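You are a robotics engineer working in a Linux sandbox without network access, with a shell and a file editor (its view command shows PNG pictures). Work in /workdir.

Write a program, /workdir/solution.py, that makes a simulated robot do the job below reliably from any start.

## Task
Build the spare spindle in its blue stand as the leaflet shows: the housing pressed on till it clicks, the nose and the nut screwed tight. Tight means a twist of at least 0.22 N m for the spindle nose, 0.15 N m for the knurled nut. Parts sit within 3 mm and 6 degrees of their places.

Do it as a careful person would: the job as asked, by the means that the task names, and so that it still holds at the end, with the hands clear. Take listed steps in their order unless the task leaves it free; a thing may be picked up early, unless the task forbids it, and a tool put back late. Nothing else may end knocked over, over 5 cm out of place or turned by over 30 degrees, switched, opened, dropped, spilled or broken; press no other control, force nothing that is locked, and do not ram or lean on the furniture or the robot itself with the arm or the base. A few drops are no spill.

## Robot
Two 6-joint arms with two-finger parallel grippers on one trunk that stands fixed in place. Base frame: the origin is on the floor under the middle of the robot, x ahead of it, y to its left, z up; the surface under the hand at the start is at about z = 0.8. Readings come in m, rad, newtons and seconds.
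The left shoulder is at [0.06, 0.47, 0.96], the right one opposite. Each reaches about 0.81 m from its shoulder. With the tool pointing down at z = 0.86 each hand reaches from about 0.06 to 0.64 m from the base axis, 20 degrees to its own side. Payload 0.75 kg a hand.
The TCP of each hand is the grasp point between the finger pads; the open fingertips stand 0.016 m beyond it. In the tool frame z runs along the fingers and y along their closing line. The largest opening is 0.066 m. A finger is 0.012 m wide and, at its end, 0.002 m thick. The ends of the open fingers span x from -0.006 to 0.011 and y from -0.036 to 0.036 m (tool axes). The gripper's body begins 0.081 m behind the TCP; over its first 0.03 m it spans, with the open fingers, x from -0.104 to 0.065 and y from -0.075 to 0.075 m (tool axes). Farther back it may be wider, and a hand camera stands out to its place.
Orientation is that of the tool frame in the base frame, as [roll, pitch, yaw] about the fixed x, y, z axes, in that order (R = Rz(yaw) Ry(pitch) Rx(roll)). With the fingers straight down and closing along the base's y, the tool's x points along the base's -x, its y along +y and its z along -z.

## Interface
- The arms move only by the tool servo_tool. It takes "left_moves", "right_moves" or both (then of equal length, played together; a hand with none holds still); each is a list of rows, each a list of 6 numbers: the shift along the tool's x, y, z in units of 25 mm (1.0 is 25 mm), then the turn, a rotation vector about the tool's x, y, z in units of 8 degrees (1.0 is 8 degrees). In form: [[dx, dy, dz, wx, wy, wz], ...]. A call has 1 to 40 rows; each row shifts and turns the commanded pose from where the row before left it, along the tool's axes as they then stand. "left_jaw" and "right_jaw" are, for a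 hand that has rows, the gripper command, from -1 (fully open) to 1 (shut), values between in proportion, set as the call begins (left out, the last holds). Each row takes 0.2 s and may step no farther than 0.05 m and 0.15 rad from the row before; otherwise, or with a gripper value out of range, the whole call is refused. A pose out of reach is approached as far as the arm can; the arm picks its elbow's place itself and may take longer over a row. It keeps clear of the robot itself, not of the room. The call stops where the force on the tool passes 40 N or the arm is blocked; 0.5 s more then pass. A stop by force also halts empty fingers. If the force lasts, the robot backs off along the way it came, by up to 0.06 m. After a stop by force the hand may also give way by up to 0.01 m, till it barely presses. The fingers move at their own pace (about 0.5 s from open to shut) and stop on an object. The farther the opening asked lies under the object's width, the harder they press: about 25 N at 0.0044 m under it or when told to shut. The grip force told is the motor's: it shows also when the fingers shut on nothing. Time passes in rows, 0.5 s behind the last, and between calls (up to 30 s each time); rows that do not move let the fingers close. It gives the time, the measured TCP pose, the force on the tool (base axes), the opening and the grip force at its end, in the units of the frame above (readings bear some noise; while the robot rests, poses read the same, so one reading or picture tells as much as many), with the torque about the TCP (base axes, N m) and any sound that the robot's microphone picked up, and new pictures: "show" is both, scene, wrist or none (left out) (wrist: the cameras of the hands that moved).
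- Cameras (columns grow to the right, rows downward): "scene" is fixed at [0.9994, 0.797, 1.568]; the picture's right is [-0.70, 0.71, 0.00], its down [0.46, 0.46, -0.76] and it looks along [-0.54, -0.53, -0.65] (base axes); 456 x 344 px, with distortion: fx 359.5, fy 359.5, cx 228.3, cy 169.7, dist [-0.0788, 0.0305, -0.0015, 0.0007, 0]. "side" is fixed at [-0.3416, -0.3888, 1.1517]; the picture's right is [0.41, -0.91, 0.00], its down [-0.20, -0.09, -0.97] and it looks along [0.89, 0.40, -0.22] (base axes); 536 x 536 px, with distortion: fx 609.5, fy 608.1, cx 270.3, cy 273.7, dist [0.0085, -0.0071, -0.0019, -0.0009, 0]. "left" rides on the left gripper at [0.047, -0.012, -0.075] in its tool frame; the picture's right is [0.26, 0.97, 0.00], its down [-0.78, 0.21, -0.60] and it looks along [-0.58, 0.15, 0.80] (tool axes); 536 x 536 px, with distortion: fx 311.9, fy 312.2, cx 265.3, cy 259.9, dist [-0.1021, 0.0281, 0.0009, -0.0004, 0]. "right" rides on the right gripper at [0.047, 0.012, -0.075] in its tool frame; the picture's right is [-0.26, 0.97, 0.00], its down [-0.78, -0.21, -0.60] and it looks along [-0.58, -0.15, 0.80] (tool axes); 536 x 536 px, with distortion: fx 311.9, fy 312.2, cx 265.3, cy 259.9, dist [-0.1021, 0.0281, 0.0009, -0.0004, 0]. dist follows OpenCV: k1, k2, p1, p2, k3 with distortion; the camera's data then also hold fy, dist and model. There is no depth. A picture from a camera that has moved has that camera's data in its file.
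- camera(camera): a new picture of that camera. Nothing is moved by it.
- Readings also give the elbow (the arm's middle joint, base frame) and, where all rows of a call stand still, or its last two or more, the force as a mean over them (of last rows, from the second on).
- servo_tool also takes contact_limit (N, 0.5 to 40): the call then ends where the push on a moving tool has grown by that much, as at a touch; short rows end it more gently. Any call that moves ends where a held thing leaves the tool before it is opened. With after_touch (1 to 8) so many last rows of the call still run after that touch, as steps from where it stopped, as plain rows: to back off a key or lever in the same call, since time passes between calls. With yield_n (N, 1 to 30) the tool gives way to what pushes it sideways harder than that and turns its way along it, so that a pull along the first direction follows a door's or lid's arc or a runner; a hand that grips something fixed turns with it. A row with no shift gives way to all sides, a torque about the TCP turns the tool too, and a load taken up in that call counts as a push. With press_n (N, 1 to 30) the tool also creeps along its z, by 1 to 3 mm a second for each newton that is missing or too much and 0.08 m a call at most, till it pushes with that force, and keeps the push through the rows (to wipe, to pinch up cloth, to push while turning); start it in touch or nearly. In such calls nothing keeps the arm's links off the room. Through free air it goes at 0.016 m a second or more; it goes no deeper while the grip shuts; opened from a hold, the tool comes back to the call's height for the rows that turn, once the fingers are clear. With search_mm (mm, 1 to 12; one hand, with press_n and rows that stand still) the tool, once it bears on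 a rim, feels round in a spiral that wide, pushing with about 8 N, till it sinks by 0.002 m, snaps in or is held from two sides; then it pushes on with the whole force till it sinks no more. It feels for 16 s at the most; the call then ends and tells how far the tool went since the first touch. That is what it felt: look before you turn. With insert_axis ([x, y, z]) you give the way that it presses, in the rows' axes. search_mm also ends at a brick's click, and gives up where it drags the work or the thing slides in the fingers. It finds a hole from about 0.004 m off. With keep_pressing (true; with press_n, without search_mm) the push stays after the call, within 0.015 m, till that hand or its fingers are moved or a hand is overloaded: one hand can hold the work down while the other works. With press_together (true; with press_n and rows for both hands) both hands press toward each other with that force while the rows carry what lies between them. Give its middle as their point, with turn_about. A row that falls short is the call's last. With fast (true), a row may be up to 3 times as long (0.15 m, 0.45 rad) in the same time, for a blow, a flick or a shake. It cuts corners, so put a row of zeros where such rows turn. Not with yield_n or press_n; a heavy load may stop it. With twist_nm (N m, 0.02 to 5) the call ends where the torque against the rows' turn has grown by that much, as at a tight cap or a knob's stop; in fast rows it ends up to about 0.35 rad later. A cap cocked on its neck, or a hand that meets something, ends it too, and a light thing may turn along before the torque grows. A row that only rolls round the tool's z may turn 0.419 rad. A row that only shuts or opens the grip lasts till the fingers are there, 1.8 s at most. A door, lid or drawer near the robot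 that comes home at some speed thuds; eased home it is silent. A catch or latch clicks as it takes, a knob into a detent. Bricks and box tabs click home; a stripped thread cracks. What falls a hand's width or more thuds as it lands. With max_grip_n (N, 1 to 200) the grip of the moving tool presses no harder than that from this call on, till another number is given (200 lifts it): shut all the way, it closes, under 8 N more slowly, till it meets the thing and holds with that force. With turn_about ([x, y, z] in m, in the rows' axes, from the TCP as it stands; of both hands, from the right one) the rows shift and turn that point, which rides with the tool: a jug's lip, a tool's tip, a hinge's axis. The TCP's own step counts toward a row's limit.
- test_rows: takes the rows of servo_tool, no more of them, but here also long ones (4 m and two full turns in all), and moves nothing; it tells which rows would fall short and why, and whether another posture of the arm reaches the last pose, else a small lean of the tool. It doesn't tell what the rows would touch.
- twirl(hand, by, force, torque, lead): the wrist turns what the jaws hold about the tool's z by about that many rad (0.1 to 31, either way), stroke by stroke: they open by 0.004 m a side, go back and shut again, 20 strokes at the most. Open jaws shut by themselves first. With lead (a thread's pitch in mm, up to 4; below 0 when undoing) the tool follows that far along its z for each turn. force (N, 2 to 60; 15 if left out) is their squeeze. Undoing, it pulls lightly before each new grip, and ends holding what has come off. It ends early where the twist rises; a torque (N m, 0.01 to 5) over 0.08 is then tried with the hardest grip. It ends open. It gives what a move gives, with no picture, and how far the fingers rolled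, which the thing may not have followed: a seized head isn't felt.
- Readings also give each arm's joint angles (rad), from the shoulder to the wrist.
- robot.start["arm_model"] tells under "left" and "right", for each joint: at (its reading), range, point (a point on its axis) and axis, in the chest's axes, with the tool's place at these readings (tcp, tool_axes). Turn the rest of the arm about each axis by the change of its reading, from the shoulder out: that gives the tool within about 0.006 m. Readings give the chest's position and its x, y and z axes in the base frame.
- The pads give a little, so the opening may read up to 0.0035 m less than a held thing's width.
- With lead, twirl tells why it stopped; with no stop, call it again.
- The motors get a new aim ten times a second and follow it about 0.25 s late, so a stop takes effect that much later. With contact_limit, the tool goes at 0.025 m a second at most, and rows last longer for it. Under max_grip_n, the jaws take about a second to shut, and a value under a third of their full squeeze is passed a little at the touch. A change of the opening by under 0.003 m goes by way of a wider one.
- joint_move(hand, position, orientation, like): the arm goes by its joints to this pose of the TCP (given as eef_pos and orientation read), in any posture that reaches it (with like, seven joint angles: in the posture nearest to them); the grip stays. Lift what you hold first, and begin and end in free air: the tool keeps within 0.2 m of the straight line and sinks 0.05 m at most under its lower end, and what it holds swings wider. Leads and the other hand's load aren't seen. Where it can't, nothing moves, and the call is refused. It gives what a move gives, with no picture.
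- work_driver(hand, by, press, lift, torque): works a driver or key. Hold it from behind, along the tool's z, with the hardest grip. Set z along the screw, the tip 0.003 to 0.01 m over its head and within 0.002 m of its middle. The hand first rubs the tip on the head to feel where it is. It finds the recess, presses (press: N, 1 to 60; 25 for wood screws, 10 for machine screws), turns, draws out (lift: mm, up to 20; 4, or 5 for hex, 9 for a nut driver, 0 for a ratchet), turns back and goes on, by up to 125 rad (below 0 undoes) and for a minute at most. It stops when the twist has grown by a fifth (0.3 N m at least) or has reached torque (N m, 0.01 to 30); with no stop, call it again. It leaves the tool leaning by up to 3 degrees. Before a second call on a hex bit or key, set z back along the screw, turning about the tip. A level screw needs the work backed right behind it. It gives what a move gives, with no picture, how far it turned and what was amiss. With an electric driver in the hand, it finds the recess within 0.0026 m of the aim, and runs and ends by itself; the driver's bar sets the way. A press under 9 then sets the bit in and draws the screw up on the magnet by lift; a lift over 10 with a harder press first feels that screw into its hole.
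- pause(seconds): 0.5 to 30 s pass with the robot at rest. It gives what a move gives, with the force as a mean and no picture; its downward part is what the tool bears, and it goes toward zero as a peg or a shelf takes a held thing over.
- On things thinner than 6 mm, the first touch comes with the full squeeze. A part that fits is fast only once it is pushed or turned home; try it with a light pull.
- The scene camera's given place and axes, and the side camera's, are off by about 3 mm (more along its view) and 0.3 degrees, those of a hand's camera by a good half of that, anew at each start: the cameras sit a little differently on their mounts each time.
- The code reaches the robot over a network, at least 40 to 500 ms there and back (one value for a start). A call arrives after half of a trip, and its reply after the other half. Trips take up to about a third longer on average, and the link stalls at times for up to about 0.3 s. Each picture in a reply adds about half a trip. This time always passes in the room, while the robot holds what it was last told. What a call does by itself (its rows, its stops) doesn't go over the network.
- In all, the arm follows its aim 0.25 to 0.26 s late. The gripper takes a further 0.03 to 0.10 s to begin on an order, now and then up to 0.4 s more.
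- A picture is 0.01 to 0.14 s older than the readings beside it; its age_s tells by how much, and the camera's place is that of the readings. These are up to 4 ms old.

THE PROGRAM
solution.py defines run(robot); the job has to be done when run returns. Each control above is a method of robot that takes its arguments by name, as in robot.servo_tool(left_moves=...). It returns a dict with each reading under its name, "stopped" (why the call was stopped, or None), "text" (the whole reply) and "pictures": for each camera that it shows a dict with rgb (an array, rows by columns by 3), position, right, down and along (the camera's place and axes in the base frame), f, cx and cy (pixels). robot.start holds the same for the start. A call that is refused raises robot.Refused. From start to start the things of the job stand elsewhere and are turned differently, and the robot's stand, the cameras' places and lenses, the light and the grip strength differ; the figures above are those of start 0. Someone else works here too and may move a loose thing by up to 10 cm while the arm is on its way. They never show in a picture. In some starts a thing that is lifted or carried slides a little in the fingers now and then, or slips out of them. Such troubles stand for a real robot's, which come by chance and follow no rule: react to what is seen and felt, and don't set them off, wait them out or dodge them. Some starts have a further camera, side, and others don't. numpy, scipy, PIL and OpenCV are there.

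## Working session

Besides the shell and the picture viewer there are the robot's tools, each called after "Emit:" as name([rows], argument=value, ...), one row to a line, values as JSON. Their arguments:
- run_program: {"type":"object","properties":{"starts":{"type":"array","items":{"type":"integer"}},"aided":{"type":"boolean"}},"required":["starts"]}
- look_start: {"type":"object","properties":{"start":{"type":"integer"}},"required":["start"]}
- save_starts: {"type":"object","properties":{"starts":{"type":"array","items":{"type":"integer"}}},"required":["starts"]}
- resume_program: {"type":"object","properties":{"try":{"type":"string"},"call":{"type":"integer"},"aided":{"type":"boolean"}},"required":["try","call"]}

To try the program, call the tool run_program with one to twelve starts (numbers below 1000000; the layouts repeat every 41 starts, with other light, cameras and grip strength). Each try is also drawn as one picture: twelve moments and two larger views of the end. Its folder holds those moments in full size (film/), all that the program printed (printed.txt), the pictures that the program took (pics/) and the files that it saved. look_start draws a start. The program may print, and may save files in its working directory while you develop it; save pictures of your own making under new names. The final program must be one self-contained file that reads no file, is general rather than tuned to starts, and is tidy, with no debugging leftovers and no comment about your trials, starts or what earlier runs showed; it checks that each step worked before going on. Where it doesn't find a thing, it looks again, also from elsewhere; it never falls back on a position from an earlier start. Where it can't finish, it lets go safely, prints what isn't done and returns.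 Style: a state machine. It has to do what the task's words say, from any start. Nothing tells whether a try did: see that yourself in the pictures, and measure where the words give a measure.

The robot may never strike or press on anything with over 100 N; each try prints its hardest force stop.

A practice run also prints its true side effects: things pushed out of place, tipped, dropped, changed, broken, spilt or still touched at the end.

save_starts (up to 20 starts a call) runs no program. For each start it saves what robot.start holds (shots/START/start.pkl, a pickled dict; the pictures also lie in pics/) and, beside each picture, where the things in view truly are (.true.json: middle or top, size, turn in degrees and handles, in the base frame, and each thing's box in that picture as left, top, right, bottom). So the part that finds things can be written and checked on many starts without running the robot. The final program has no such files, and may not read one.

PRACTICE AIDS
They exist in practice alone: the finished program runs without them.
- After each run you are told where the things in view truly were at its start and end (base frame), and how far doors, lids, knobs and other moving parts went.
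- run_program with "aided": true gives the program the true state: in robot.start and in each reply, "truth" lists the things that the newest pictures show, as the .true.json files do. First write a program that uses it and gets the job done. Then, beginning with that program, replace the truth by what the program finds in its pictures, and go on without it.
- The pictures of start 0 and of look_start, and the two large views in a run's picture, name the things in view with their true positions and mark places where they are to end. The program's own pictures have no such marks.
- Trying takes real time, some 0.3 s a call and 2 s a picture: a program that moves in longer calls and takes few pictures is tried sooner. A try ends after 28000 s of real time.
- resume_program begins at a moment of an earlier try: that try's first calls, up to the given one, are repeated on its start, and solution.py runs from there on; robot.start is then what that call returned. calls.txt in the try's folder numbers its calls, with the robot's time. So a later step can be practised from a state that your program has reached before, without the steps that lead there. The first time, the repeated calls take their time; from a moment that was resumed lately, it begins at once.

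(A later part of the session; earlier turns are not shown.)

```bash
cd /workdir; cat /tmp/dry/out.txt; grep "==" runs/040_start82/notes.txt | awk '{printf "%s %s %s %s %s %s| ", $1,$3,$(NF-3),$(NF-2),$(NF-1),$NF} NR%4==0{print ""}'
```

```text
4: left 0 sim 857 grip 379 cpu 98 small bearing:(np.float64(5.4), 'right', 65, np.float64(0.0394)) oneeye:small bearing r17/135/90 dust ring:(np.float64(1.77), 'right', 20, np.float64(0.0422)) brass collet:(np.float64(1.26), 'right', 20, np.float64(0.025800000000000003)) {('RELEASE', 'rotor'): np.float64(-2.1), ('RELEASE', 'motor housing'): np.float64(-14.4), ('RELEASE', 'cooling fan'): np.float64(-4.8), ('RELEASE', 'large bearing'): np.float64(-4.5), ('RELEASE', 'spindle nose'): np.float64(-17.6), ('RELEASE', 'dust ring'): np.float64(-4.1), ('RELEASE', 'brass collet'): np.float64(-0.7), ('RELEASE', 'long trimming burr'): np.float64(-0.0), ('RELEASE', 'knurled nut'): np.float64(-10.7)}
9: left 0 sim 827 grip 382 cpu 101 r17/158/90 dust ring:(np.float64(1.83), 'right', 20, np.float64(0.0422)) r17/135/100 {('RELEASE', 'rotor'): np.float64(-1.9), ('RELEASE', 'motor housing'): np.float64(-13.6), ('RELEASE', 'cooling fan'): np.float64(-4.8), ('RELEASE', 'large bearing'): np.float64(-4.5), ('RELEASE', 'spindle nose'): np.float64(-17.5), ('RELEASE', 'dust ring'): np.float64(-4.1), ('RELEASE', 'brass collet'): np.float64(-0.9), ('RELEASE', 'long trimming burr'): np.float64(-0.4), ('RELEASE', 'knurled nut'): np.float64(-9.9)}
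13: left 0 sim 874 grip 387 cpu 110 large bearing:(np.float64(0.97), 'right', 20, np.float64(0.045399999999999996)) spindle nose:(np.float64(0.82), 'right', 20, 0.066) r17/128/90 dust ring:(np.float64(1.04), 'right', 20, np.float64(0.0422)) knurled nut GRIP: the right arm has no clear way r17/180/100 {('RELEASE', 'rotor'): np.float64(-2.6), ('RELEASE', 'motor housing'): np.float64(-14.4), ('RELEASE', 'cooling fan'): np.float64(-6.9), ('RELEASE', 'large bearing'): np.float64(-4.5), ('RELEASE', 'spindle nose'): np.float64(-17.5), ('RELEASE', 'dust ring'): np.float64(-4.1), ('GRIP', 'brass collet'): np.float64(0.1), ('RELEASE', 'brass collet'): np.float64(-0.8), ('RELEASE', 'long trimming burr'): np.float64(-0.0), ('GRIP', 'knurled nut'): np.float64(-13.9), ('LIFT', 'knurled nut'): np.float64(-10.8), ('ALIGN', 'knurled nut'): np.float64(-10.3), ('RELEASE', 'knurled nut'): np.float64(-10.4)}
20: left 0 sim 847 grip 371 cpu 103 l17/150/90 l31/135/100 {('GRIP', 'small bearing'): np.float64(-1.1), ('RELEASE', 'rotor'): np.float64(-1.9), ('RELEASE', 'motor housing'): np.float64(-13.4), ('RELEASE', 'cooling fan'): np.float64(-4.8), ('RELEASE', 'large bearing'): np.float64(-4.5), ('RELEASE', 'spindle nose'): np.float64(-17.5), ('RELEASE', 'dust ring'): np.float64(-4.1), ('RELEASE', 'brass collet'): np.float64(-0.8), ('RELEASE', 'long trimming burr'): np.float64(-0.0), ('RELEASE', 'knurled nut'): np.float64(-9.9)}
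21: left 0 sim 906 grip 399 cpu 99 large bearing:(np.float64(1.19), 'right', 20, np.float64(0.045399999999999996)) r17/150/90 dust ring:(np.float64(1.6), 'right', 20, np.float64(0.0422)) r17/135/100 {('RELEASE', 'rotor'): np.float64(-1.9), ('RELEASE', 'motor housing'): np.float64(-13.6), ('RELEASE', 'cooling fan'): np.float64(-9.1), ('RELEASE', 'large bearing'): np.float64(-6.1), ('RELEASE', 'spindle nose'): np.float64(-17.6), ('RELEASE', 'dust ring'): np.float64(-4.1), ('RELEASE', 'brass collet'): np.float64(-0.8), ('RELEASE', 'long trimming burr'): np.float64(-0.2), ('RELEASE', 'knurled nut'): np.float64(-9.4)}
24: left 0 sim 871 grip 375 cpu 104 rear cover:(np.float64(0.82), 'left', 20, 0.066) l24/105/80 l38/120/90 {('RELEASE', 'rotor'): np.float64(-1.9), ('RELEASE', 'motor housing'): np.float64(-13.5), ('RELEASE', 'cooling fan'): np.float64(-4.7), ('RELEASE', 'large bearing'): np.float64(-4.5), ('RELEASE', 'spindle nose'): np.float64(-17.5), ('RELEASE', 'dust ring'): np.float64(-7.2), ('RELEASE', 'brass collet'): np.float64(-0.8), ('RELEASE', 'long trimming burr'): np.float64(0.5), ('RELEASE', 'knurled nut'): np.float64(-10.0)}
31: left 0 sim 866 grip 382 cpu 101 r24/128/90 knurled nut:(np.float64(5.36), 'right', 65, np.float64(0.0392)) oneeye:knurled nut r31/112/100 {('RELEASE', 'small bearing'): np.float64(0.4), ('RELEASE', 'rotor'): np.float64(-2.0), ('RELEASE', 'motor housing'): np.float64(-13.5), ('RELEASE', 'cooling fan'): np.float64(-4.7), ('ALIGN', 'large bearing'): np.float64(-1.6), ('RELEASE', 'large bearing'): np.float64(-8.5), ('RELEASE', 'spindle nose'): np.float64(-17.6), ('RELEASE', 'dust ring'): np.float64(-7.6), ('RELEASE', 'brass collet'): np.float64(-0.7), ('RELEASE', 'long trimming burr'): np.float64(-0.2), ('RELEASE', 'knurled nut'): np.float64(-10.2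)}
11: left 0 sim 821 grip 385 cpu 116 spindle nose:(np.float64(1.18), 'right', 20, 0.066) r17/165/90 dust ring:(np.float64(2.08), 'right', 20, np.float64(0.0422)) brass collet:(np.float64(0.81), 'right', 20, np.float64(0.025800000000000003)) r17/135/90 {('RELEASE', 'small bearing'): np.float64(-0.4), ('RELEASE', 'rotor'): np.float64(-2.0), ('RELEASE', 'motor housing'): np.float64(-13.4), ('RELEASE', 'cooling fan'): np.float64(-4.7), ('RELEASE', 'large bearing'): np.float64(-5.9), ('RELEASE', 'spindle nose'): np.float64(-17.5), ('RELEASE', 'dust ring'): np.float64(-6.2), ('RELEASE', 'brass collet'): np.float64(-0.7), ('RELEASE', 'long trimming burr'): np.float64(-0.0), ('RELEASE', 'knurled nut'): np.float64(-10.2)}
1: left 0 sim 851 grip 402 cpu 116 small bearing:(np.float64(6.94), 'left', 42, np.float64(0.0304)) r17/120/80 dust ring:(np.float64(1.61), 'right', 20, np.float64(0.0422)) brass collet:(np.float64(8.59), 'right', 110, np.float64(0.025800000000000003)) r17/105/90 {('GRIP', 'small bearing'): np.float64(0.5), ('RELEASE', 'small bearing'): np.float64(0.1), ('RELEASE', 'rotor'): np.float64(-2.0), ('RELEASE', 'motor housing'): np.float64(-13.4), ('RELEASE', 'cooling fan'): np.float64(-4.8), ('RELEASE', 'large bearing'): np.float64(-11.1), ('RELEASE', 'spindle nose'): np.float64(-17.5), ('RELEASE', 'dust ring'): np.float64(-4.1), ('RELEASE', 'brass collet'): np.float64(-0.8), ('RELEASE', 'long trimming burr'): np.float64(-0.2), ('RELEASE', 'knurled nut'): np.float64(-9.7)}
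10: left 0 sim 870 grip 400 cpu 107 large bearing:(np.float64(0.81), 'right', 20, np.float64(0.045399999999999996)) r17/120/80 dust ring:(np.float64(1.53), 'right', 20, np.float64(0.0422)) brass collet:(np.float64(8.58), 'right', 110, np.float64(0.025800000000000003)) r17/105/90 {('RELEASE', 'rotor'): np.float64(-1.9), ('RELEASE', 'motor housing'): np.float64(-13.4), ('RELEASE', 'cooling fan'): np.float64(-4.8), ('RELEASE', 'large bearing'): np.float64(-6.8), ('RELEASE', 'spindle nose'): np.float64(-17.6), ('RELEASE', 'dust ring'): np.float64(-4.1), ('RELEASE', 'brass collet'): np.float64(-0.9), ('RELEASE', 'long trimming burr'): np.float64(-0.2), ('RELEASE', 'knurled nut'): np.float64(-9.6)}
34: left 3 sim 667 grip 263 cpu 107 r17/120/80 dust ring:(np.float64(1.72), 'right', 20, np.float64(0.0422)) brass collet:(inf,) brass collet PLAN: there is no way to grip the brass collet {('RELEASE', 'rotor'): np.float64(-2.0), ('RELEASE', 'motor housing'): np.float64(-13.4), ('RELEASE', 'cooling fan'): np.float64(-4.7), ('RELEASE', 'large bearing'): np.float64(-4.5), ('RELEASE', 'spindle nose'): np.float64(-17.5), ('RELEASE', 'dust ring'): np.float64(-4.1)}
2: left 0 sim 872 grip 384 cpu 175 spindle nose:(np.float64(1.13), 'right', 20, 0.066) r17/120/80 knurled nut:(np.float64(8.21), 'right', 95, np.float64(0.0392)) r17/105/90 knurled nut SCREW: the right arm has no clear way {('RELEASE', 'rotor'): np.float64(-2.0), ('RELEASE', 'motor housing'): np.float64(-13.4), ('RELEASE', 'cooling fan'): np.float64(-4.8), ('RELEASE', 'large bearing'): np.float64(-4.5), ('RELEASE', 'spindle nose'): np.float64(-17.5), ('RELEASE', 'dust ring'): np.float64(-4.1), ('RELEASE', 'brass collet'): np.float64(-0.7), ('RELEASE', 'long trimming burr'): np.float64(0.4), ('ALIGN', 'knurled nut'): np.float64(-8.0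), ('RELEASE', 'knurled nut'): np.float64(-10.0)}
15: left 0 sim 819 grip 381 cpu 103 r17/120/80 dust ring:(np.float64(1.05), 'right', 20, np.float64(0.0422)) knurled nut:(np.float64(8.01), 'right', 88, np.float64(0.0392)) r17/105/90 {('RELEASE', 'rotor'): np.float64(-1.9), ('RELEASE', 'motor housing'): np.float64(-13.4), ('RELEASE', 'cooling fan'): np.float64(-4.8), ('RELEASE', 'large bearing'): np.float64(-4.5), ('RELEASE', 'spindle nose'): np.float64(-17.5), ('RELEASE', 'dust ring'): np.float64(-4.1), ('RELEASE', 'brass collet'): np.float64(-0.8), ('RELEASE', 'long trimming burr'): np.float64(0.4), ('GRIP', 'knurled nut'): np.float64(-0.7), ('RELEASE', 'knurled nut'): np.float64(-10.5)}
17: left 0 sim 898 grip 383 cpu 94 l38/98/90 l46/90/100 {('RELEASE', 'rotor'): np.float64(-2.0), ('RELEASE', 'motor housing'): np.float64(-13.9), ('RELEASE', 'cooling fan'): np.float64(-7.4), ('RELEASE', 'large bearing'): np.float64(-4.6), ('RELEASE', 'spindle nose'): np.float64(-17.5), ('ALIGN', 'dust ring'): np.float64(0.3), ('RELEASE', 'dust ring'): np.float64(-4.1), ('RELEASE', 'brass collet'): np.float64(-1.0), ('RELEASE', 'long trimming burr'): np.float64(-0.0), ('RELEASE', 'knurled nut'): np.float64(-10.6)}
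18: left 0 sim 857 grip 390 cpu 90 small bearing:(np.float64(5.64), 'left', 65, np.float64(0.0394)) r17/158/90 dust ring:(np.float64(1.41), 'right', 20, np.float64(0.0422)) knurled nut:(np.float64(1.08), 'right', 20, np.float64(0.0392)) r17/135/100 {('RELEASE', 'small bearing'): np.float64(0.0), ('RELEASE', 'rotor'): np.float64(-1.9), ('RELEASE', 'motor housing'): np.float64(-13.5), ('RELEASE', 'cooling fan'): np.float64(-4.7), ('RELEASE', 'large bearing'): np.float64(-7.3), ('RELEASE', 'spindle nose'): np.float64(-17.6), ('RELEASE', 'dust ring'): np.float64(-4.1), ('RELEASE', 'brass collet'): np.float64(-0.8), ('RELEASE', 'long trimming burr'): np.float64(-0.4), ('RELEASE', 'knurled nut'): np.float64(-10.2)}
22: left 4 sim 584 grip 235 cpu 131 r17/120/80 dust ring:(inf,) dust ring PLAN: there is no way to grip the dust ring {('RELEASE', 'small bearing'): np.float64(0.5), ('RELEASE', 'rotor'): np.float64(-1.9), ('RELEASE', 'motor housing'): np.float64(-13.4), ('LIFT', 'cooling fan'): np.float64(0.2), ('RELEASE', 'cooling fan'): np.float64(-4.7), ('RELEASE', 'large bearing'): np.float64(-4.5), ('RELEASE', 'spindle nose'): np.float64(-17.6)}
27: left 0 sim 849 grip 382 cpu 94 large bearing:(np.float64(0.81), 'right', 20, np.float64(0.045399999999999996)) r17/135/90 brass collet:(np.float64(1.2), 'right', 20, np.float64(0.025800000000000003)) {('RELEASE', 'rotor'): np.float64(-2.0), ('RELEASE', 'motor housing'): np.float64(-13.6), ('RELEASE', 'cooling fan'): np.float64(-4.8), ('RELEASE', 'large bearing'): np.float64(-4.5), ('RELEASE', 'spindle nose'): np.float64(-17.6), ('RELEASE', 'dust ring'): np.float64(-4.0), ('RELEASE', 'brass collet'): np.float64(-0.8), ('RELEASE', 'long trimming burr'): np.float64(-0.0), ('RELEASE', 'knurled nut'): np.float64(-10.5)}
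28: left 0 sim 857 grip 388 cpu 94 r17/120/80 knurled nut:(np.float64(12.73), 'right', 117, np.float64(0.0302)) r17/105/90 {('RELEASE', 'rotor'): np.float64(-2.0), ('RELEASE', 'motor housing'): np.float64(-13.4), ('RELEASE', 'cooling fan'): np.float64(-4.7), ('RELEASE', 'large bearing'): np.float64(-6.9), ('RELEASE', 'spindle nose'): np.float64(-17.5), ('RELEASE', 'dust ring'): np.float64(-4.1), ('RELEASE', 'brass collet'): np.float64(-0.7), ('RELEASE', 'long trimming burr'): np.float64(0.4), ('GRIP', 'knurled nut'): np.float64(-0.1), ('RELEASE', 'knurled nut'): np.float64(-10.6)}
38: left 0 sim 884 grip 393 cpu 84 spindle nose:(np.float64(0.88), 'right', 20, 0.066) r17/135/90 dust ring:(np.float64(1.54), 'right', 20, np.float64(0.0422)) {('RELEASE', 'rotor'): np.float64(-2.1), ('RELEASE', 'motor housing'): np.float64(-13.6), ('RELEASE', 'cooling fan'): np.float64(-4.9), ('RELEASE', 'large bearing'): np.float64(-4.6), ('RELEASE', 'spindle nose'): np.float64(-17.6), ('RELEASE', 'dust ring'): np.float64(-4.0), ('RELEASE', 'brass collet'): np.float64(-0.7), ('RELEASE', 'long trimming burr'): np.float64(-0.0), ('RELEASE', 'knurled nut'): np.float64(-10.1)}
[0] WAKE cover t=0 real=0 cpu=1| [2] LOCATE cover t=10 real=6 cpu=2| [2] SURVEY cover t=10 real=6 cpu=2| [27] PLAN cover t=86 real=193 cpu=51| 
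[27] GRIP cover t=86 real=197 cpu=54| [37] LIFT cover t=141 real=234 cpu=56| [39] ALIGN cover t=146 real=244 cpu=56| [49] INSERT cover t=173 real=280 cpu=60| 
[55] RELEASE cover t=179 real=295 cpu=61| [58] CHECK cover t=188 real=305 cpu=61| [59] PLAN bearing t=189 real=309 cpu=62| [59] INSPECT bearing t=189 real=309 cpu=62| 
[64] PLAN bearing t=211 real=335 cpu=66| [64] GRIP bearing t=211 real=335 cpu=67| [74] LIFT bearing t=235 real=356 cpu=68| [76] ALIGN bearing t=240 real=363 cpu=68| 
[86] INSERT bearing t=263 real=389 cpu=71| [93] RELEASE bearing t=270 real=403 cpu=72| [96] CHECK bearing t=278 real=416 cpu=72| [97] PLAN rotor t=279 real=421 cpu=73| 
[97] GRIP rotor t=279 real=422 cpu=74| [107] LIFT rotor t=304 real=447 cpu=76| [109] ALIGN rotor t=310 real=457 cpu=76| [119] INSERT rotor t=334 real=497 cpu=80| 
[127] RELEASE rotor t=343 real=521 cpu=81| [130] CHECK rotor t=352 real=531 cpu=81| [131] PLAN housing t=353 real=535 cpu=82| [131] GRIP housing t=353 real=536 cpu=82| 
[141] LIFT housing t=382 real=560 cpu=85| [143] ALIGN housing t=387 real=568 cpu=85| [157] INSERT housing t=417 real=619 cpu=90| [176] RELEASE housing t=440 real=665 cpu=92| 
[179] CHECK housing t=449 real=677 cpu=93| [180] PLAN fan t=450 real=682 cpu=93| [180] GRIP fan t=450 real=688 cpu=97| [190] LIFT fan t=479 real=715 cpu=99| 
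[192] ALIGN fan t=482 real=720 cpu=100| [202] INSERT fan t=505 real=751 cpu=103| [215] RELEASE fan t=519 real=783 cpu=105| [218] CHECK fan t=528 real=793 cpu=105| 
[219] PLAN bearing t=529 real=797 cpu=106| [219] GRIP bearing t=529 real=797 cpu=106| [229] LIFT bearing t=554 real=821 cpu=108| [231] ALIGN bearing t=559 real=827 cpu=108| 
[241] INSERT bearing t=582 real=861 cpu=111| [254] RELEASE bearing t=596 real=896 cpu=112| [257] CHECK bearing t=605 real=906 cpu=113| [258] PLAN nose t=606 real=910 cpu=113| 
[258] GRIP nose t=606 real=911 cpu=114| [268] LIFT nose t=627 real=932 cpu=115| [270] ALIGN nose t=632 real=941 cpu=116| [280] INSERT nose t=654 real=974 cpu=119| 
[292] RELEASE nose t=668 real=1004 cpu=120| [295] CHECK nose t=676 real=1014 cpu=120| [296] SCREW nose t=677 real=1018 cpu=121| [358] RECOVER nose t=906 real=1531 cpu=151| 
[360] SCREW nose t=908 real=1533 cpu=151| [385] RECOVER nose t=1005 real=1710 cpu=172| [387] SCREW nose t=1007 real=1711 cpu=172| [445] RECOVER nose t=1211 real=2183 cpu=196| 
[449] SCREW nose t=1219 real=2187 cpu=196| [466] RECOVER nose t=1276 real=2235 cpu=211| [468] SCREW nose t=1278 real=2236 cpu=211| [468] GIVE_UP nose t=1278 real=2236 cpu=211| 
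```

```bash
cd /workdir; for s in 82 85 92; do echo "--- $s"; awk '/== SCREW/{p=1} p' runs/040_start$s/notes.txt | cut -c1-200 | head -42; done
```

```text
--- 82
[296] == SCREW spindle nose t=677 real=1018 cpu=121
[296] screwing left 17.0 -17.42485105757734 -122.42485105757734 [ 0.34  0.92 -0.17]
[300] #66 steady<screw  stand:143/0.34 housing:378/0.78 r:0.67,2.5mm
[302] #67 steady<screw  stand:168/0.28 housing:412/0.77 r:0.64,0.4mm
[303] hold right open 65.9 pinch [-1.2 -2.9 80.2] F [-2.3 -3.7  1.8]
[304] hold right open 65.9 pinch [ 0.7  1.1 79. ] F [-3.4 -3.7  1.7]
[306] hold right open 51.7 pinch [ 0.7  1.6 79.1] F [ 0.1  0.  -0.1]
[308] #68 reach<screw  stand:158/0.64 housing:151/0.69 l:0.65,0.5mm
[310] #69 reach<screw  stand:179/0.62 housing:201/0.70 l:0.66,0.3mm
[311] there left open 66.4 pinch [ -0.7  -0.4 122.1] F [-4.9  5.1 -1.5]
[313] turn left open 54.6 pinch [  0.9  -0.2 123.2] F [-8.   6.5  3.7] 0.006 holder [ 0.04 -0.01 -0.04] [ 0.69  1.56 79.07] popsnap
[314] back left open 65.9 pinch [ -0.4  -0.3 123.4] F [-2.   6.9 -0.8]
[315] turn left open 53.8 pinch [  0.4  -0.1 123.1] F [-5.4  3.7  2. ] -0.021 holder [-0.04 -0.06 -0.05] [ 0.37  1.75 79.07] popsnap
[316] back left open 65.9 pinch [ -0.7  -0.3 121.8] F [-5.4  6.7 -1.7]
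[317] turn left open 54.6 pinch [ -0.3  -0.5 122.1] F [-7.1  3.9  1. ] -0.063 holder [ 0.    0.05 -0.04] [ 0.15  1.95 79.06] popsnap
[318] back left open 66.0 pinch [ -0.7  -0.  122.8] F [-4.   6.6 -1.6]
[319] turn left open 54.7 pinch [ -0.2  -0.5 122.8] F [-7.9  3.6  2.6] -0.012 holder [-0.07  0.01 -0.03] [ 0.14  1.85 79.02] popsnap
[320] back left open 66.0 pinch [  0.5   1.  122.4] F [-4.6  6.8 -1.2]
[321] turn left open 53.7 pinch [ -0.3  -0.9 122.3] F [-6.7  3.8  1.8] -0.004 holder [ 0.    0.02 -0.05] [ 0.14  1.95 79.12] popsnap
[322] back left open 66.2 pinch [ -0.6   0.4 123.5] F [-5.   8.3 -2.2]
[323] turn left open 54.8 pinch [ -0.3  -0.8 123.7] F [-7.5  4.9  2.2] -0.055 holder [-0.01  0.01 -0.11] [ 0.23  1.85 79.02] popsnap
[324] back left open 65.8 pinch [  0.6  -0.9 122.6] F [-4.6  6.  -1.4]
[325] turn left open 54.6 pinch [ -0.8  -1.4 122.3] F [-7.6  3.5  1.1] 0.042 holder [ 0.17  0.   -0.03] [ 0.03  2.05 79.26] popsnap
[326] back left open 66.0 pinch [ -0.8   0.5 123.8] F [-4.9  7.6 -2.5]
[327] turn left open 53.7 pinch [ -0.4  -0.3 124.1] F [-6.3  1.8  2.2] -0.111 holder [-0.11  0.03 -0.04] [ 0.04  1.94 79.13] popsnap
[328] back left open 66.1 pinch [  0.1   0.  122.9] F [-4.6  6.8 -2.5]
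[329] turn left open 54.7 pinch [ -0.4  -0.9 122.6] F [-7.4  3.6  1.4] -0.009 holder [ 0.03  0.08 -0.04] [ 0.04  1.95 79.13] popsnap
[330] back left open 66.0 pinch [ -0.2  -0.1 124.3] F [-4.4  7.7 -1.6]
[331] turn left open 54.6 pinch [ -0.6  -1.2 123.5] F [-7.6  5.1  3.2] -0.0 holder [0.07 0.09 0.01] [ 0.12  1.85 79.12] popsnap
[332] back left open 66.1 pinch [  1.1   0.1 122.2] F [-4.9  7.3 -1.6]
[333] turn left open 54.1 pinch [  4.2   5.4 121.2] F [-6.3  8.6  1.2] -0.193 holder [ 0.    0.02 -0.31] [ 1.06  1.37 79.23] popsnap
[334] back left open 66.2 pinch [ -1.4   1.2 122.8] F [-4.4  6.8 -2. ]
[335] turn left open 51.4 pinch [  9.3  10.1 120.7] F [-0.8  4.9  9.7] -0.072 holder [ 0.12  0.13 -0.12] [ 2.02  0.8  79.05] popsnappop
[336] back left open 65.9 pinch [  0.6  -0.3 122.9] F [-4.1  6.5 -1.2]
[337] turn left open 51.5 pinch [  8.2  10.5 120.6] F [-7.  11.8  2.7] -0.042 holder [ 0.    0.11 -0.14] [ 1.41  0.89 79.15] popsnappopsnap
[338] back left open 65.8 pinch [ -0.5   0.4 122.4] F [-4.2  7.6 -1.9]
[339] turn left open 51.7 pinch [  9.2  10.  120.7] F [-7.7 12.5  0.6] -0.019 holder [-0.01  0.16 -0.11] [ 1.69  0.6  79.05] popsnappopsnap
[340] back left open 65.8 pinch [  0.1  -0.1 124.1] F [-4.3  7.5 -3. ]
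[341] turn left open 51.7 pinch [  9.    9.9 121. ] F [-8.  13.4  1. ] -0.093 holder [-0.01  0.14 -0.16] [ 1.64  0.91 79.09] popsnappopsnap
[342] back left open 66.0 pinch [  0.9   0.8 123.1] F [-4.1  7.4 -2.1]
[343] turn left open 54.1 pinch [  3.3   3.2 119.8] F [-7.8  6.8  0.3] -0.366 holder [ 0.    0.02 -0.36] [ 0.87  0.98 78.88] popsnappopsnap
[344] back left open 66.0 pinch [ -1.   -0.3 122.2] F [-4.4  7.1 -1.8]
--- 85
[297] == SCREW spindle nose t=669 real=1008 cpu=127
[297] screwing left 31.0 2.50056809620962 -87.49943190379038 [0.24 0.97 0.  ]
[301] #64 steady<screw  stand:280/0.72 housing:360/0.40 r:0.58,0.9mm
[303] #65 steady<screw  stand:258/0.66 housing:407/0.41 r:0.54,0.4mm
[304] hold right open 66.2 pinch [-1.1 -2.  78.1] F [-5.  -4.1  1.3]
[305] hold right open 66.2 pinch [ 0.7  0.7 80.7] F [-5.5 -4.8  2.2]
[307] hold right open 50.7 pinch [ 0.3  1.2 80.8] F [-0.1  0.2  0. ]
[309] #66 reach<screw  stand:107/0.68 housing:204/0.75 l:0.70,0.2mm
[311] #67 reach<screw  stand:80/0.65 housing:202/0.71 l:0.68,0.2mm
[312] there left open 65.9 pinch [ -0.4  -0.3 123.1] F [-5.5  4.6 -1. ]
[314] turn left open 54.0 pinch [  0.3   1.3 122.6] F [-7.6  3.5  4. ] -0.023 holder [-0.01  0.04  0.03] [ 0.19  1.   80.81] popsnap
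[315] back left open 65.9 pinch [  1.   -0.5 123.1] F [-6.7  9.  -1.1]
[316] turn left open 54.2 pinch [ -0.6   0.7 122.5] F [-6.4  1.1  3.8] -0.025 holder [-0.06  0.02 -0.04] [-0.61  1.73 80.71] popsnap
[317] back left open 65.7 pinch [ -0.4  -0.2 122.5] F [-6.6  6.6 -1. ]
[318] turn left open 53.9 pinch [ -0.   -0.2 123.8] F [-6.3  1.2  3. ] -0.005 holder [-0.1   0.01 -0.03] [-0.6   1.62 80.71] popsnap
[319] back left open 66.1 pinch [ -0.1  -1.2 122.7] F [-6.3  5.7 -1.3]
[320] turn left open 53.7 pinch [  0.2   0.  122.6] F [-4.6 -1.3  2.5] 0.019 holder [-0.09 -0.08 -0.02] [-0.7   1.82 80.81] popsnap
[321] back left open 65.9 pinch [  0.6   0.3 122.5] F [-5.9  7.1 -1.2]
[322] turn left open 53.6 pinch [ -0.7  -0.2 121.8] F [-5.7  0.3  1. ] -0.013 holder [-0.17 -0.01 -0.08] [-0.76  1.8  80.84] popsnap
[323] back left open 66.1 pinch [  0.1  -0.1 123.5] F [-6.   6.  -1.2]
[324] turn left open 53.9 pinch [ -0.2  -0.6 123.9] F [-6.4  0.9  3.9] -0.028 holder [ 0.04  0.   -0.02] [-0.63  1.73 80.82] popsnap
[325] back left open 66.1 pinch [  0.1  -0.3 123.2] F [-5.4  7.4 -1.4]
[326] turn left open 53.7 pinch [ -0.3  -0.4 123.6] F [-5.6  0.5  1.7] -0.07 holder [-0.17 -0.01 -0.04] [-0.69  1.81 80.85] popsnap
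[327] back left open 66.0 pinch [  1.7  -0.4 123. ] F [-7.   7.8 -1.3]
[328] turn left open 53.7 pinch [ -1.1   0.3 123.2] F [-6.4  1.7  3. ] -0.031 holder [ 0.05 -0.05 -0.03] [-1.11  2.23 81.06] popsnappop
[329] back left open 65.9 pinch [ -0.3  -0.1 123.1] F [-5.6  6.4 -1.4]
[330] turn left open 53.8 pinch [ -0.2   0.6 121.3] F [-5.7  0.3  1.6] 0.034 holder [-0.11  0.08 -0.03] [-0.68  1.71 80.84] popsnappopsnap
[331] back left open 66.2 pinch [  0.1  -0.4 122.6] F [-5.5  6.8 -1.1]
[332] turn left open 53.6 pinch [  0.5  -1.2 126.2] F [-4.5 -1.1  4.1] 0.104 holder [-0.13 -0.01 -0.07] [-0.7   1.81 80.95] popsnappopsnap
[333] back left open 66.1 pinch [  0.5   0.5 123. ] F [-5.6  6.8 -1.5]
[334] turn left open 53.8 pinch [ -0.3  -0.2 123.1] F [-6.  -0.2  3.6] -0.078 holder [ 0.06 -0.03 -0.07] [-0.7   1.71 80.85] popsnappopsnap
[335] back left open 65.9 pinch [  1.1  -0.1 123.3] F [-2.2  3.   0.6]
[336] turn left open 53.8 pinch [  0.2   0.  124.3] F [-4.6 -0.5  3.1] -0.301 holder [-0.01  0.02 -0.33] [-0.59  1.71 80.85] popsnappopsnap
[337] back left open 66.0 pinch [  0.2  -0.5 122.5] F [-4.4  6.1 -0.9]
[338] turn left open 53.9 pinch [  1.3   6.9 120.5] F [-9.8  6.3  3.9] -0.151 holder [ 0.04  0.07 -0.16] [ 0.59  0.68 80.82] popsnappopsnap
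[339] back left open 65.8 pinch [  0.1   0.1 123.3] F [-4.8  6.6 -0.8]
[340] turn left open 53.8 pinch [  2.6   8.  120. ] F [-10.6   7.4   3.2] -0.221 holder [ 0.1   0.31 -0.23] [ 1.46 -0.16 81.38] popsnappopsnap
[341] back left open 66.0 pinch [ -0.1  -0.4 122.4] F [-5.   6.3 -1.1]
[342] turn left open 54.5 pinch [  1.1   4.7 117.9] F [-8.3  2.8 -0.1] -0.217 holder [ 0.16  0.09 -0.14] [-0.    1.19 81.05] popsnappopsnap
[343] back left open 66.0 pinch [  1.7   0.6 123.7] F [-6.4  7.4 -0.3]
[344] turn left open 52.4 pinch [  4.2   9.8 118.9] F [-11.4   9.2   2.2] -0.159 holder [ 0.13  0.33 -0.21] [ 2.26 -0.98 81.48] popsnappopsnap
[345] back left open 66.2 pinch [ -0.8  -0.8 123.5] F [-5.4  7.  -1.3]
--- 92
[315] == SCREW spindle nose t=708 real=1055 cpu=126
[315] screwing right 17.0 135.25334173489085 22.75334173489088 [ 0.35 -0.92 -0.17]
[319] #70 steady<screw  stand:323/0.67 housing:354/0.33 l:0.57,1.3mm
[321] #71 steady<screw  stand:126/0.36 housing:426/0.74 l:0.67,1.5mm
[322] hold left open 65.7 pinch [-2.   1.8 80.4] F [-2.2  1.8  1.5]
[323] hold left open 65.7 pinch [-0.3  0.1 81.7] F [-3.3  2.6  1.8]
[325] hold left open 51.5 pinch [-0.4 -0.3 81.7] F [-1.   0.9 -0.5]
[327] #72 reach<screw  stand:159/0.72 housing:173/0.71 r:0.68,0.3mm
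[329] #73 reach<screw  stand:178/0.67 housing:217/0.71 r:0.68,0.4mm
[330] there right open 65.7 pinch [ -1.2   0.2 120.7] F [ 0.2 -1.3  0.1]
[332] turn right open 54.5 pinch [  0.5   0.9 124.3] F [-0.4 -3.5  1.8] -0.074 holder [ 0.11 -0.05  0.05] [-0.21 -0.13 81.76] popsnap
[333] back right open 66.1 pinch [  1.3   0.2 124.1] F [-5.6 -6.7 -1.8]
[334] turn right open 54.7 pinch [ -0.8  -0.2 123. ] F [-1.7 -4.7  3.1] -0.095 holder [-0.07  0.02 -0.07] [-0.52 -0.43 81.66] popsnap
[335] back right open 65.9 pinch [ -1.6   0.2 122.9] F [-6.7 -5.4 -1.3]
[336] turn right open 55.0 pinch [  0.7   0.5 122.3] F [-0.6 -4.3  1.6] 0.039 holder [-0.08 -0.01 -0.12] [-0.65 -0.54 81.66] popsnap
[337] back right open 66.1 pinch [  0.9   0.6 122.4] F [-5.3 -5.3 -1. ]
[338] turn right open 54.5 pinch [ -0.8  -0.3 120.8] F [ 0.3 -2.4  0.4] 0.011 holder [ 0.07 -0.15  0.01] [-0.84 -0.74 81.87] popsnap
[339] back right open 66.0 pinch [ -0.2  -0.1 123.4] F [-5.  -5.9 -1.3]
[340] turn right open 54.3 pinch [  0.2   0.2 123.1] F [-1.2 -4.5  2.3] -0.036 holder [-0.04  0.   -0.05] [-0.66 -0.44 81.76] popsnap
[341] back right open 66.0 pinch [ -0.1   0.5 123.2] F [-5.7 -6.  -1.3]
[342] turn right open 54.5 pinch [ -0.4  -0.3 121.7] F [-0.8 -3.8  1.1] 0.03 holder [-0.07 -0.1  -0.12] [-0.83 -0.72 81.84] popsnap
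[343] back right open 66.2 pinch [  0.4   0.3 124.1] F [-5.3 -6.6 -2.4]
[344] turn right open 53.7 pinch [ -2.7  -1.1 123.1] F [-0.2 -2.2  2.3] -0.01 holder [ 0.04 -0.04 -0.04] [-0.74 -0.64 81.87] popsnap
[345] back right open 65.8 pinch [ -1.4  -1.1 122.3] F [-4.8 -6.6 -2.2]
[346] turn right open 53.9 pinch [  0.2   0.3 121.4] F [-2.  -6.7  0.8] 0.041 holder [-0.06 -0.01 -0.12] [-0.55 -0.34 81.75] popsnap
[347] back right open 66.2 pinch [  1.2   0.4 122. ] F [-5.7 -5.6 -1.5]
[348] turn right open 54.0 pinch [ -0.9  -0.7 121.2] F [-0.5 -3.6  0.1] 0.028 holder [-0.04 -0.11 -0.01] [-0.75 -0.54 81.86] popsnap
[349] back right open 66.0 pinch [  0.    1.  123.8] F [-6.7 -5.3 -0.9]
[350] turn right open 54.8 pinch [ -2.4  -1.1 120.9] F [-2.3 -5.3  1.7] -0.177 holder [ 0.02 -0.02 -0.19] [-0.46 -0.24 81.84] popsnap
[351] back right open 66.2 pinch [ -0.4  -1.  123.7] F [-4.6 -5.3 -1.6]
[352] turn right open 54.3 pinch [ -2.7  -2.  121.5] F [-4.9 -9.5  3.5] -0.321 holder [-0.13 -0.02 -0.34] [ 0.46  1.06 81.85] popsnap
[353] back right open 66.2 pinch [ -0.7   1.4 122.9] F [-4.5 -4.9 -1.1]
[354] turn right open 54.4 pinch [ -1.2  -2.3 121.9] F [-3.3 -7.3  2.4] -0.246 holder [-0.03  0.06 -0.23] [-0.47  0.95 81.65] popsnap
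[355] back right open 65.9 pinch [ -0.2  -0.9 122.5] F [-5.2 -5.8 -1.6]
[356] turn right open 53.4 pinch [  8.5  -3.3 120.2] F [ 4.7 -4.2  0. ] -0.169 holder [ 0.16 -0.39 -0.13] [-3.69 -1.74 82.78] popsnap
[357] back right open 66.0 pinch [ -0.7   1.4 123.4] F [-6.1 -6.9 -1.5]
[366] PRINT SCREW: the right arm was stopped: stopped in row 15 (right hand): the held thing left the tool; the commanded pose is now the measured one
[366] == RECOVER spindle nose t=900 real=1437 cpu=153
[368] == SCREW spindle nose t=902 real=1438 cpu=153
[368] screwing right 17.0 135.25334173489085 22.75334173489088 [ 0.91 -0.41  0.  ]
[371] #74 steady<screw  stand:249/0.22 housing:378/0.45 l:0.29,3.9mm
[373] #75 steady<screw  stand:305/0.53 housing:457/0.37 l:0.34,2.7mm
```

```bash
cd /workdir; awk '/== SCREW/{p=1} p' runs/040_start82/notes.txt | cut -c1-150 | sed -n '43,200p' | grep -v back | cut -c1-135; echo; sed -n '356,368p' runs/040_start92/calls.txt | cut -c1-220; echo; grep -v "sight\|step\|glide" runs/040_start86/notes.txt | cut -c1-170 | sed -n '14,75p'
```

```text
[345] turn left open 53.8 pinch [  3.9   4.2 121.1] F [-7.2  8.   0.2] -0.335 holder [ 0.01 -0.03 -0.36] [ 0.89  0.78 78.88] popsnappop
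[347] turn left open 53.7 pinch [  1.7   0.8 118.3] F [-7.9  4.2 -0.3] -0.424 holder [ 0.03  0.03 -0.43] [ 0.78  0.98 79.01] popsnappop
[358] PRINT SCREW: the left hand lost the spindle nose
[358] == RECOVER spindle nose t=906 real=1531 cpu=151
[360] == SCREW spindle nose t=908 real=1533 cpu=151
[360] screwing left 17.0 -17.42485105757734 -122.42485105757734 [ 0.34  0.92 -0.17]
[363] #70 steady<screw  stand:330/0.41 housing:352/0.72 r:0.50,1.7mm
[365] #71 steady<screw  stand:171/0.38 housing:416/0.76 r:0.56,0.4mm
[366] hold right open 66.0 pinch [-0.4 -2.4 79.6] F [-1.8 -2.5  1.9]
[367] hold right open 66.0 pinch [-1.1  0.8 79.8] F [-2.4 -3.7  1.8]
[369] hold right open 51.3 pinch [-0.4  0.8 79.9] F [-1.4 -1.7  0.2]
[371] #72 reach<screw  stand:156/0.61 housing:154/0.70 l:0.53,1.2mm
[373] #73 reach<screw  stand:179/0.60 housing:200/0.71 l:0.53,0.9mm
[374] there left open 65.8 pinch [ -0.1   0.5 123.3] F [-0.3 -1.   1.9]
[385] PRINT SCREW: the left hand lost the spindle nose
[385] == RECOVER spindle nose t=1005 real=1710 cpu=172
[387] == SCREW spindle nose t=1007 real=1711 cpu=172
[387] screwing left 17.0 -17.42485105757734 -122.42485105757734 [ 0.34  0.92 -0.17]
[390] #74 steady<screw  stand:329/0.36 housing:354/0.71 r:0.49,0.8mm
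[392] #75 steady<screw  stand:220/0.41 housing:414/0.77 r:0.53,0.6mm
[393] hold right open 65.4 pinch [-1.  -2.7 80.4] F [-2.3 -3.1  1.4]
[394] hold right open 65.4 pinch [ 0.2  0.2 78.7] F [-2.5 -3.4  0.9]
[396] hold right open 51.8 pinch [ 0.3  0.3 78.8] F [-0.4 -0.2 -0.1]
[398] #76 reach<screw  stand:149/0.69 housing:145/0.70 l:0.56,0.4mm
[400] #77 reach<screw  stand:180/0.61 housing:203/0.70 l:0.53,0.4mm
[401] there left open 65.7 pinch [  1.   -3.  123.9] F [-3.   3.2 -0.3]
[403] turn left open 53.6 pinch [  4.8   4.9 118.7] F [-7.5  8.2  0.5] -0.08 holder [ 0.01 -0.01 -0.1 ] [ 0.69  0.74 79.3 ] popsnappops
[405] turn left open 51.7 pinch [  8.3  10.7 118.1] F [1.1 2.5 7.7] -0.063 holder [ 0.1   0.14 -0.1 ] [ 0.85  0.45 78.96] popsnappopsna
[407] turn left open 51.6 pinch [  9.7  10.6 121. ] F [-6.7 11.8  1.8] -0.102 holder [ 0.02  0.18 -0.21] [ 1.4  -0.24 78.97] popsnappop
[409] turn left open 53.9 pinch [  4.4   5.3 121.1] F [-8.5  9.7  0.9] -0.258 holder [ 0.06  0.14 -0.24] [ 0.5   0.13 78.57] popsnappop
[411] turn left open 54.0 pinch [  5.4   6.9 121.4] F [-8.1  9.   3.1] -0.25 holder [ 0.04  0.01 -0.24] [ 0.36  0.14 78.58] popsnappops
[413] turn left open 53.9 pinch [  2.6   3.3 120. ] F [-6.7  5.6  1. ] -0.333 holder [ 0.08  0.15 -0.38] [ 0.21  0.03 78.57] popsnappop
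[415] turn left open 53.6 pinch [  7.2   9.4 118.4] F [-0.8  5.6 12.7] -0.375 holder [ 0.16  0.25 -0.23] [ 0.94 -0.44 78.48] popsnappop
[417] turn left open 53.6 pinch [  4.6   6.  117.9] F [-8.2  8.4 -0.2] -0.186 holder [ 0.12  0.15 -0.08] [ 0.27 -0.26 78.47] popsnappop
[419] turn left open 54.4 pinch [  2.1   2.5 118.7] F [-6.5  5.9 -0.5] -0.078 holder [ 0.03  0.09 -0.06] [ 0.17 -0.26 78.57] popsnappop
[421] turn left open 54.6 pinch [  1.9   1.6 118.1] F [-6.4  6.5  0.5] -0.13 holder [-0.01  0.12 -0.1 ] [ 0.31 -0.35 78.51] popsnappops
[423] turn left open 54.2 pinch [  5.1   6.6 118.8] F [-7.1  8.2 -0.1] -0.175 holder [ 0.07  0.15 -0.21] [ 0.48 -0.85 78.28] popsnappop
[425] turn left open 54.3 pinch [  3.2   4.3 118.2] F [-8.5  5.6 -0.2] -0.244 holder [-0.01  0.06 -0.21] [ 0.41 -0.66 78.38] popsnappop
[427] turn left open 54.9 pinch [  3.    3.5 119.1] F [-8.5  7.5 -0.2] -0.293 holder [ 0.05  0.16 -0.19] [ 0.64 -0.66 78.77] popsnappop
[429] turn left open 54.5 pinch [  3.2   4.5 118.9] F [-8.   8.4 -0.2] -0.229 holder [ 0.1   0.11 -0.09] [ 0.49 -0.86 78.78] popsnappop
[431] turn left open 54.6 pinch [  3.1   4.3 118.6] F [-8.1  6.7 -0.3] -0.238 holder [ 0.08  0.14 -0.18] [ 0.54 -0.96 78.68] popsnappop
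[433] turn left open 54.6 pinch [  5.    6.5 118.4] F [-5.9  7.8  0.4] -0.299 holder [ 0.06  0.04 -0.25] [ 1.08 -1.34 78.66] popsnappop
[435] turn left open 54.8 pinch [  1.2   1.2 119.4] F [-7.   2.9 -0.7] -0.414 holder [ 0.01  0.07 -0.35] [ 0.75 -0.45 79.22] popsnappop
[437] turn left open 54.8 pinch [  1.3   1.5 119.2] F [-6.5  4.6 -0.2] -0.405 holder [ 0.04  0.1  -0.4 ] [ 0.85 -1.04 79.12] popsnappop
[439] turn left open 53.3 pinch [ -1.7  -1.1 119.5] F [-7.4  7.2  0.3] -0.126 holder [ 0.1   0.12 -0.08] [ 0.38 -1.25 78.39] popsnappop
[445] PRINT SCREW: the left arm was stopped: stopped in row 21 (right hand): the held thing left the tool; the commanded pose is now th
[445] == RECOVER spindle nose t=1211 real=2183 cpu=196
[449] == SCREW spindle nose t=1219 real=2187 cpu=196
[449] screwing left 17.0 -17.42485105757734 -122.42485105757734 [ 0.34  0.92 -0.17]
[452] #78 steady<screw  stand:186/0.54 housing:364/0.19 r:0.31,1.2mm
[454] #79 steady<screw  stand:305/0.52 housing:396/0.20 r:0.30,2.4mm
[455] hold right open 65.7 pinch [-0.7 -3.3 80.3] F [-2.  -3.8  2.7]
[456] hold right open 65.7 pinch [-0.2  0.6 79.6] F [-3.4 -3.3  1.7]
[458] hold right open 0.0 pinch [ 0.1  1.  80.4] F [-0.8 -0.3  1.1]
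[466] PRINT SCREW: the right hand did not get hold of the motor housing
[466] == RECOVER spindle nose t=1276 real=2235 cpu=211
[468] == SCREW spindle nose t=1278 real=2236 cpu=211
[468] == GIVE_UP spindle nose t=1278 real=2236 cpu=211

356 857.4 s servo_tool
357 860.5 s servo_tool
358 864.7 s servo_tool
359 865.8 s servo_tool
360 867.5 s servo_tool
361 869.4 s servo_tool
362 877.1 s servo_tool
363 878.9 s servo_tool
364 881.7 s servo_tool
365 895.0 s servo_tool
366 899.5 s servo_tool
367 900.5 s servo_tool
368 901.5 s servo_tool

[27] holder knurled nut 0.5
[27] spotted dust ring 2.08 [-37.7 -82.9   4.7] [ 0. -0.  1.]
[27] spotted cooling fan 2.02 [-71.8 137.1   5.3] [0. 0. 1.]
[27] spotted large bearing 1.89 [  -8.  -310.4   -3.5] [ 0. -0.  1.]
[27] spotted motor housing 1.67 [ 16.  119.1  38. ] [0. 0. 1.]
[27] spotted brass collet 1.29 [  58.2 -287.5   -0.9] [0. 0. 1.]
[27] spotted rear cover 1.86 [-118.   249.2   13.6] [ 0. -0.  1.]
[27] spotted spindle nose 1.76 [-134.8 -268.8   15. ] [-0.2 -0.1  1. ]
[27] spotted knurled nut 1.75 [-149.  -200.9    0.5] [-0.  0.  1.]
[27] == SURVEY rear cover t=87 real=192 cpu=50
[54] holder rear cover 0.5
[54] holder small bearing 0.5
[54] holder rotor 0.7284359433336208
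[54] holder motor housing 0.5
[54] holder cooling fan 0.5
[54] holder large bearing 0.5
[54] holder spindle nose 0.5
[54] holder dust ring 0.5
[54] holder brass collet 0.5
[54] holder long trimming burr 0.7418258165511393
[54] holder knurled nut 0.5
[54] spotted dust ring 2.15 [-37.6 -83.    4.7] [0. 0. 1.]
[54] spotted cooling fan 2.02 [-72.1 137.    5.9] [ 0. -0.  1.]
[54] spotted large bearing 2.0 [  -8.  -310.3   -3.6] [ 0. -0.  1.]
[54] spotted motor housing 1.69 [ 15.9 119.   38.1] [ 0. -0.  1.]
[54] spotted brass collet 1.44 [  58.4 -287.3   -1. ] [-0.  0.  1.]
[54] spotted spindle nose 1.84 [-134.4 -269.1   14.4] [-0.2 -0.1  1. ]
[54] spotted rear cover 1.83 [-118.   249.2   13.5] [ 0. -0.  1.]
[54] spotted knurled nut 1.81 [-149.  -200.9    0.5] [-0.  0.  1.]
[54] == PLAN rear cover t=205 real=360 cpu=110
[54] plan rear cover 0.28 right 28 0.066
[54] == GRIP rear cover t=205 real=360 cpu=111
[57] #26 take<grip [-118.2  249.4    0.4] tilt [-0.  -0.1] cover:676/0.77 r:0.75,0.2mm
[60] #27 take<grip [-118.3  249.9    0.6] tilt [-0.1 -0.1] cover:731/0.76 r:0.74,0.2mm
[63] gripped right open 51.2 pinch [-118.9  250.6   14.4] F [-1.1 -5.8  1.7]
[63] == LIFT rear cover t=250 real=387 cpu=112
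[65] #28 lift [-117.6  251.6   45.1] tilt [-0.4 -0.5] inhand [ 0.5 -0.1  0.4] lean 29 cover:666/0.74 r:0.69,0.9mm
[65] == ALIGN rear cover t=254 real=393 cpu=113
[69] #29 align [10.5 -4.4 57.5] tilt [-0. -0.] inhand [ 0.6 -0.1  0.3] lean 29 stand:330/0.65 cover:664/0.75 stand:346/0.72 cover:231/0.72 r:0.70,1.6mm l:0.73,1.5mm
[75] == INSERT rear cover t=278 real=428 cpu=116
[76] lower [-0.1  0.5] 31.8 [0.5 0.1] [-2.8 -2.8 -1.7] 
[77] lower [0.4 0.4] 30.7 [ 0.3 -0. ] [ 0.3 -0.6  3.2] 
[78] lower [0.3 0. ] 29.3 [ 0.1 -0.2] [-3.1 -1.9  6.8] 
[79] lower [-0.1 -0.2] 28.5 [ 0.1 -0.2] [-2.1 -2.6  5.7] 
[80] lower [-0.1 -0.5] 27.3 [-0.2 -0.3] [-4.2 -5.2 14.7] 
[81] lower [-0.1 -0.6] 27.3 [-0.4  0.1] [ -8.3 -11.1   9.3] 
[82] lower [-0.  -0.5] 27.3 [-0.3  0.2] [-10.2 -12.3  11.8] 
[83] lower [ 0.1 -0.3] 27.2 [-0.3  0.1] [-11.5 -15.   14.5] 
[84] #31 insert [ 0.7  0.7 27.9] tilt [-4.4 -5. ] inhand [ 0.8 -0.1 -0.2] lean 22 stand:378/0.73 cover:647/0.72 stand:261/0.77 cover:180/0.71 r:0.74,0.4mm l:0.76,0.5mm
[84] == RELEASE rear cover t=287 real=449 cpu=117
[87] == CHECK rear cover t=296 real=458 cpu=117
[88] #32 find_on_spindle<check [-0.2 -0.5 25. ] tilt [-0.3  0. ] stand:367/0.79 cover:424/0.74 stand:311/0.78 cover:323/0.69 r:0.76,0.5mm l:0.76,0.4mm
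[88] PRINT The rear cover is in place.
[88] == PLAN small bearing t=297 real=462 cpu=118
[88] == SURVEY small bearing t=297 real=462 cpu=118
[115] holder small bearing 0.5
[115] holder rotor 0.7256441924702519
[115] holder motor housing 0.5
[115] holder cooling fan 0.5
[115] holder large bearing 0.5
[115] holder spindle nose 0.5
[115] holder dust ring 0.5
```

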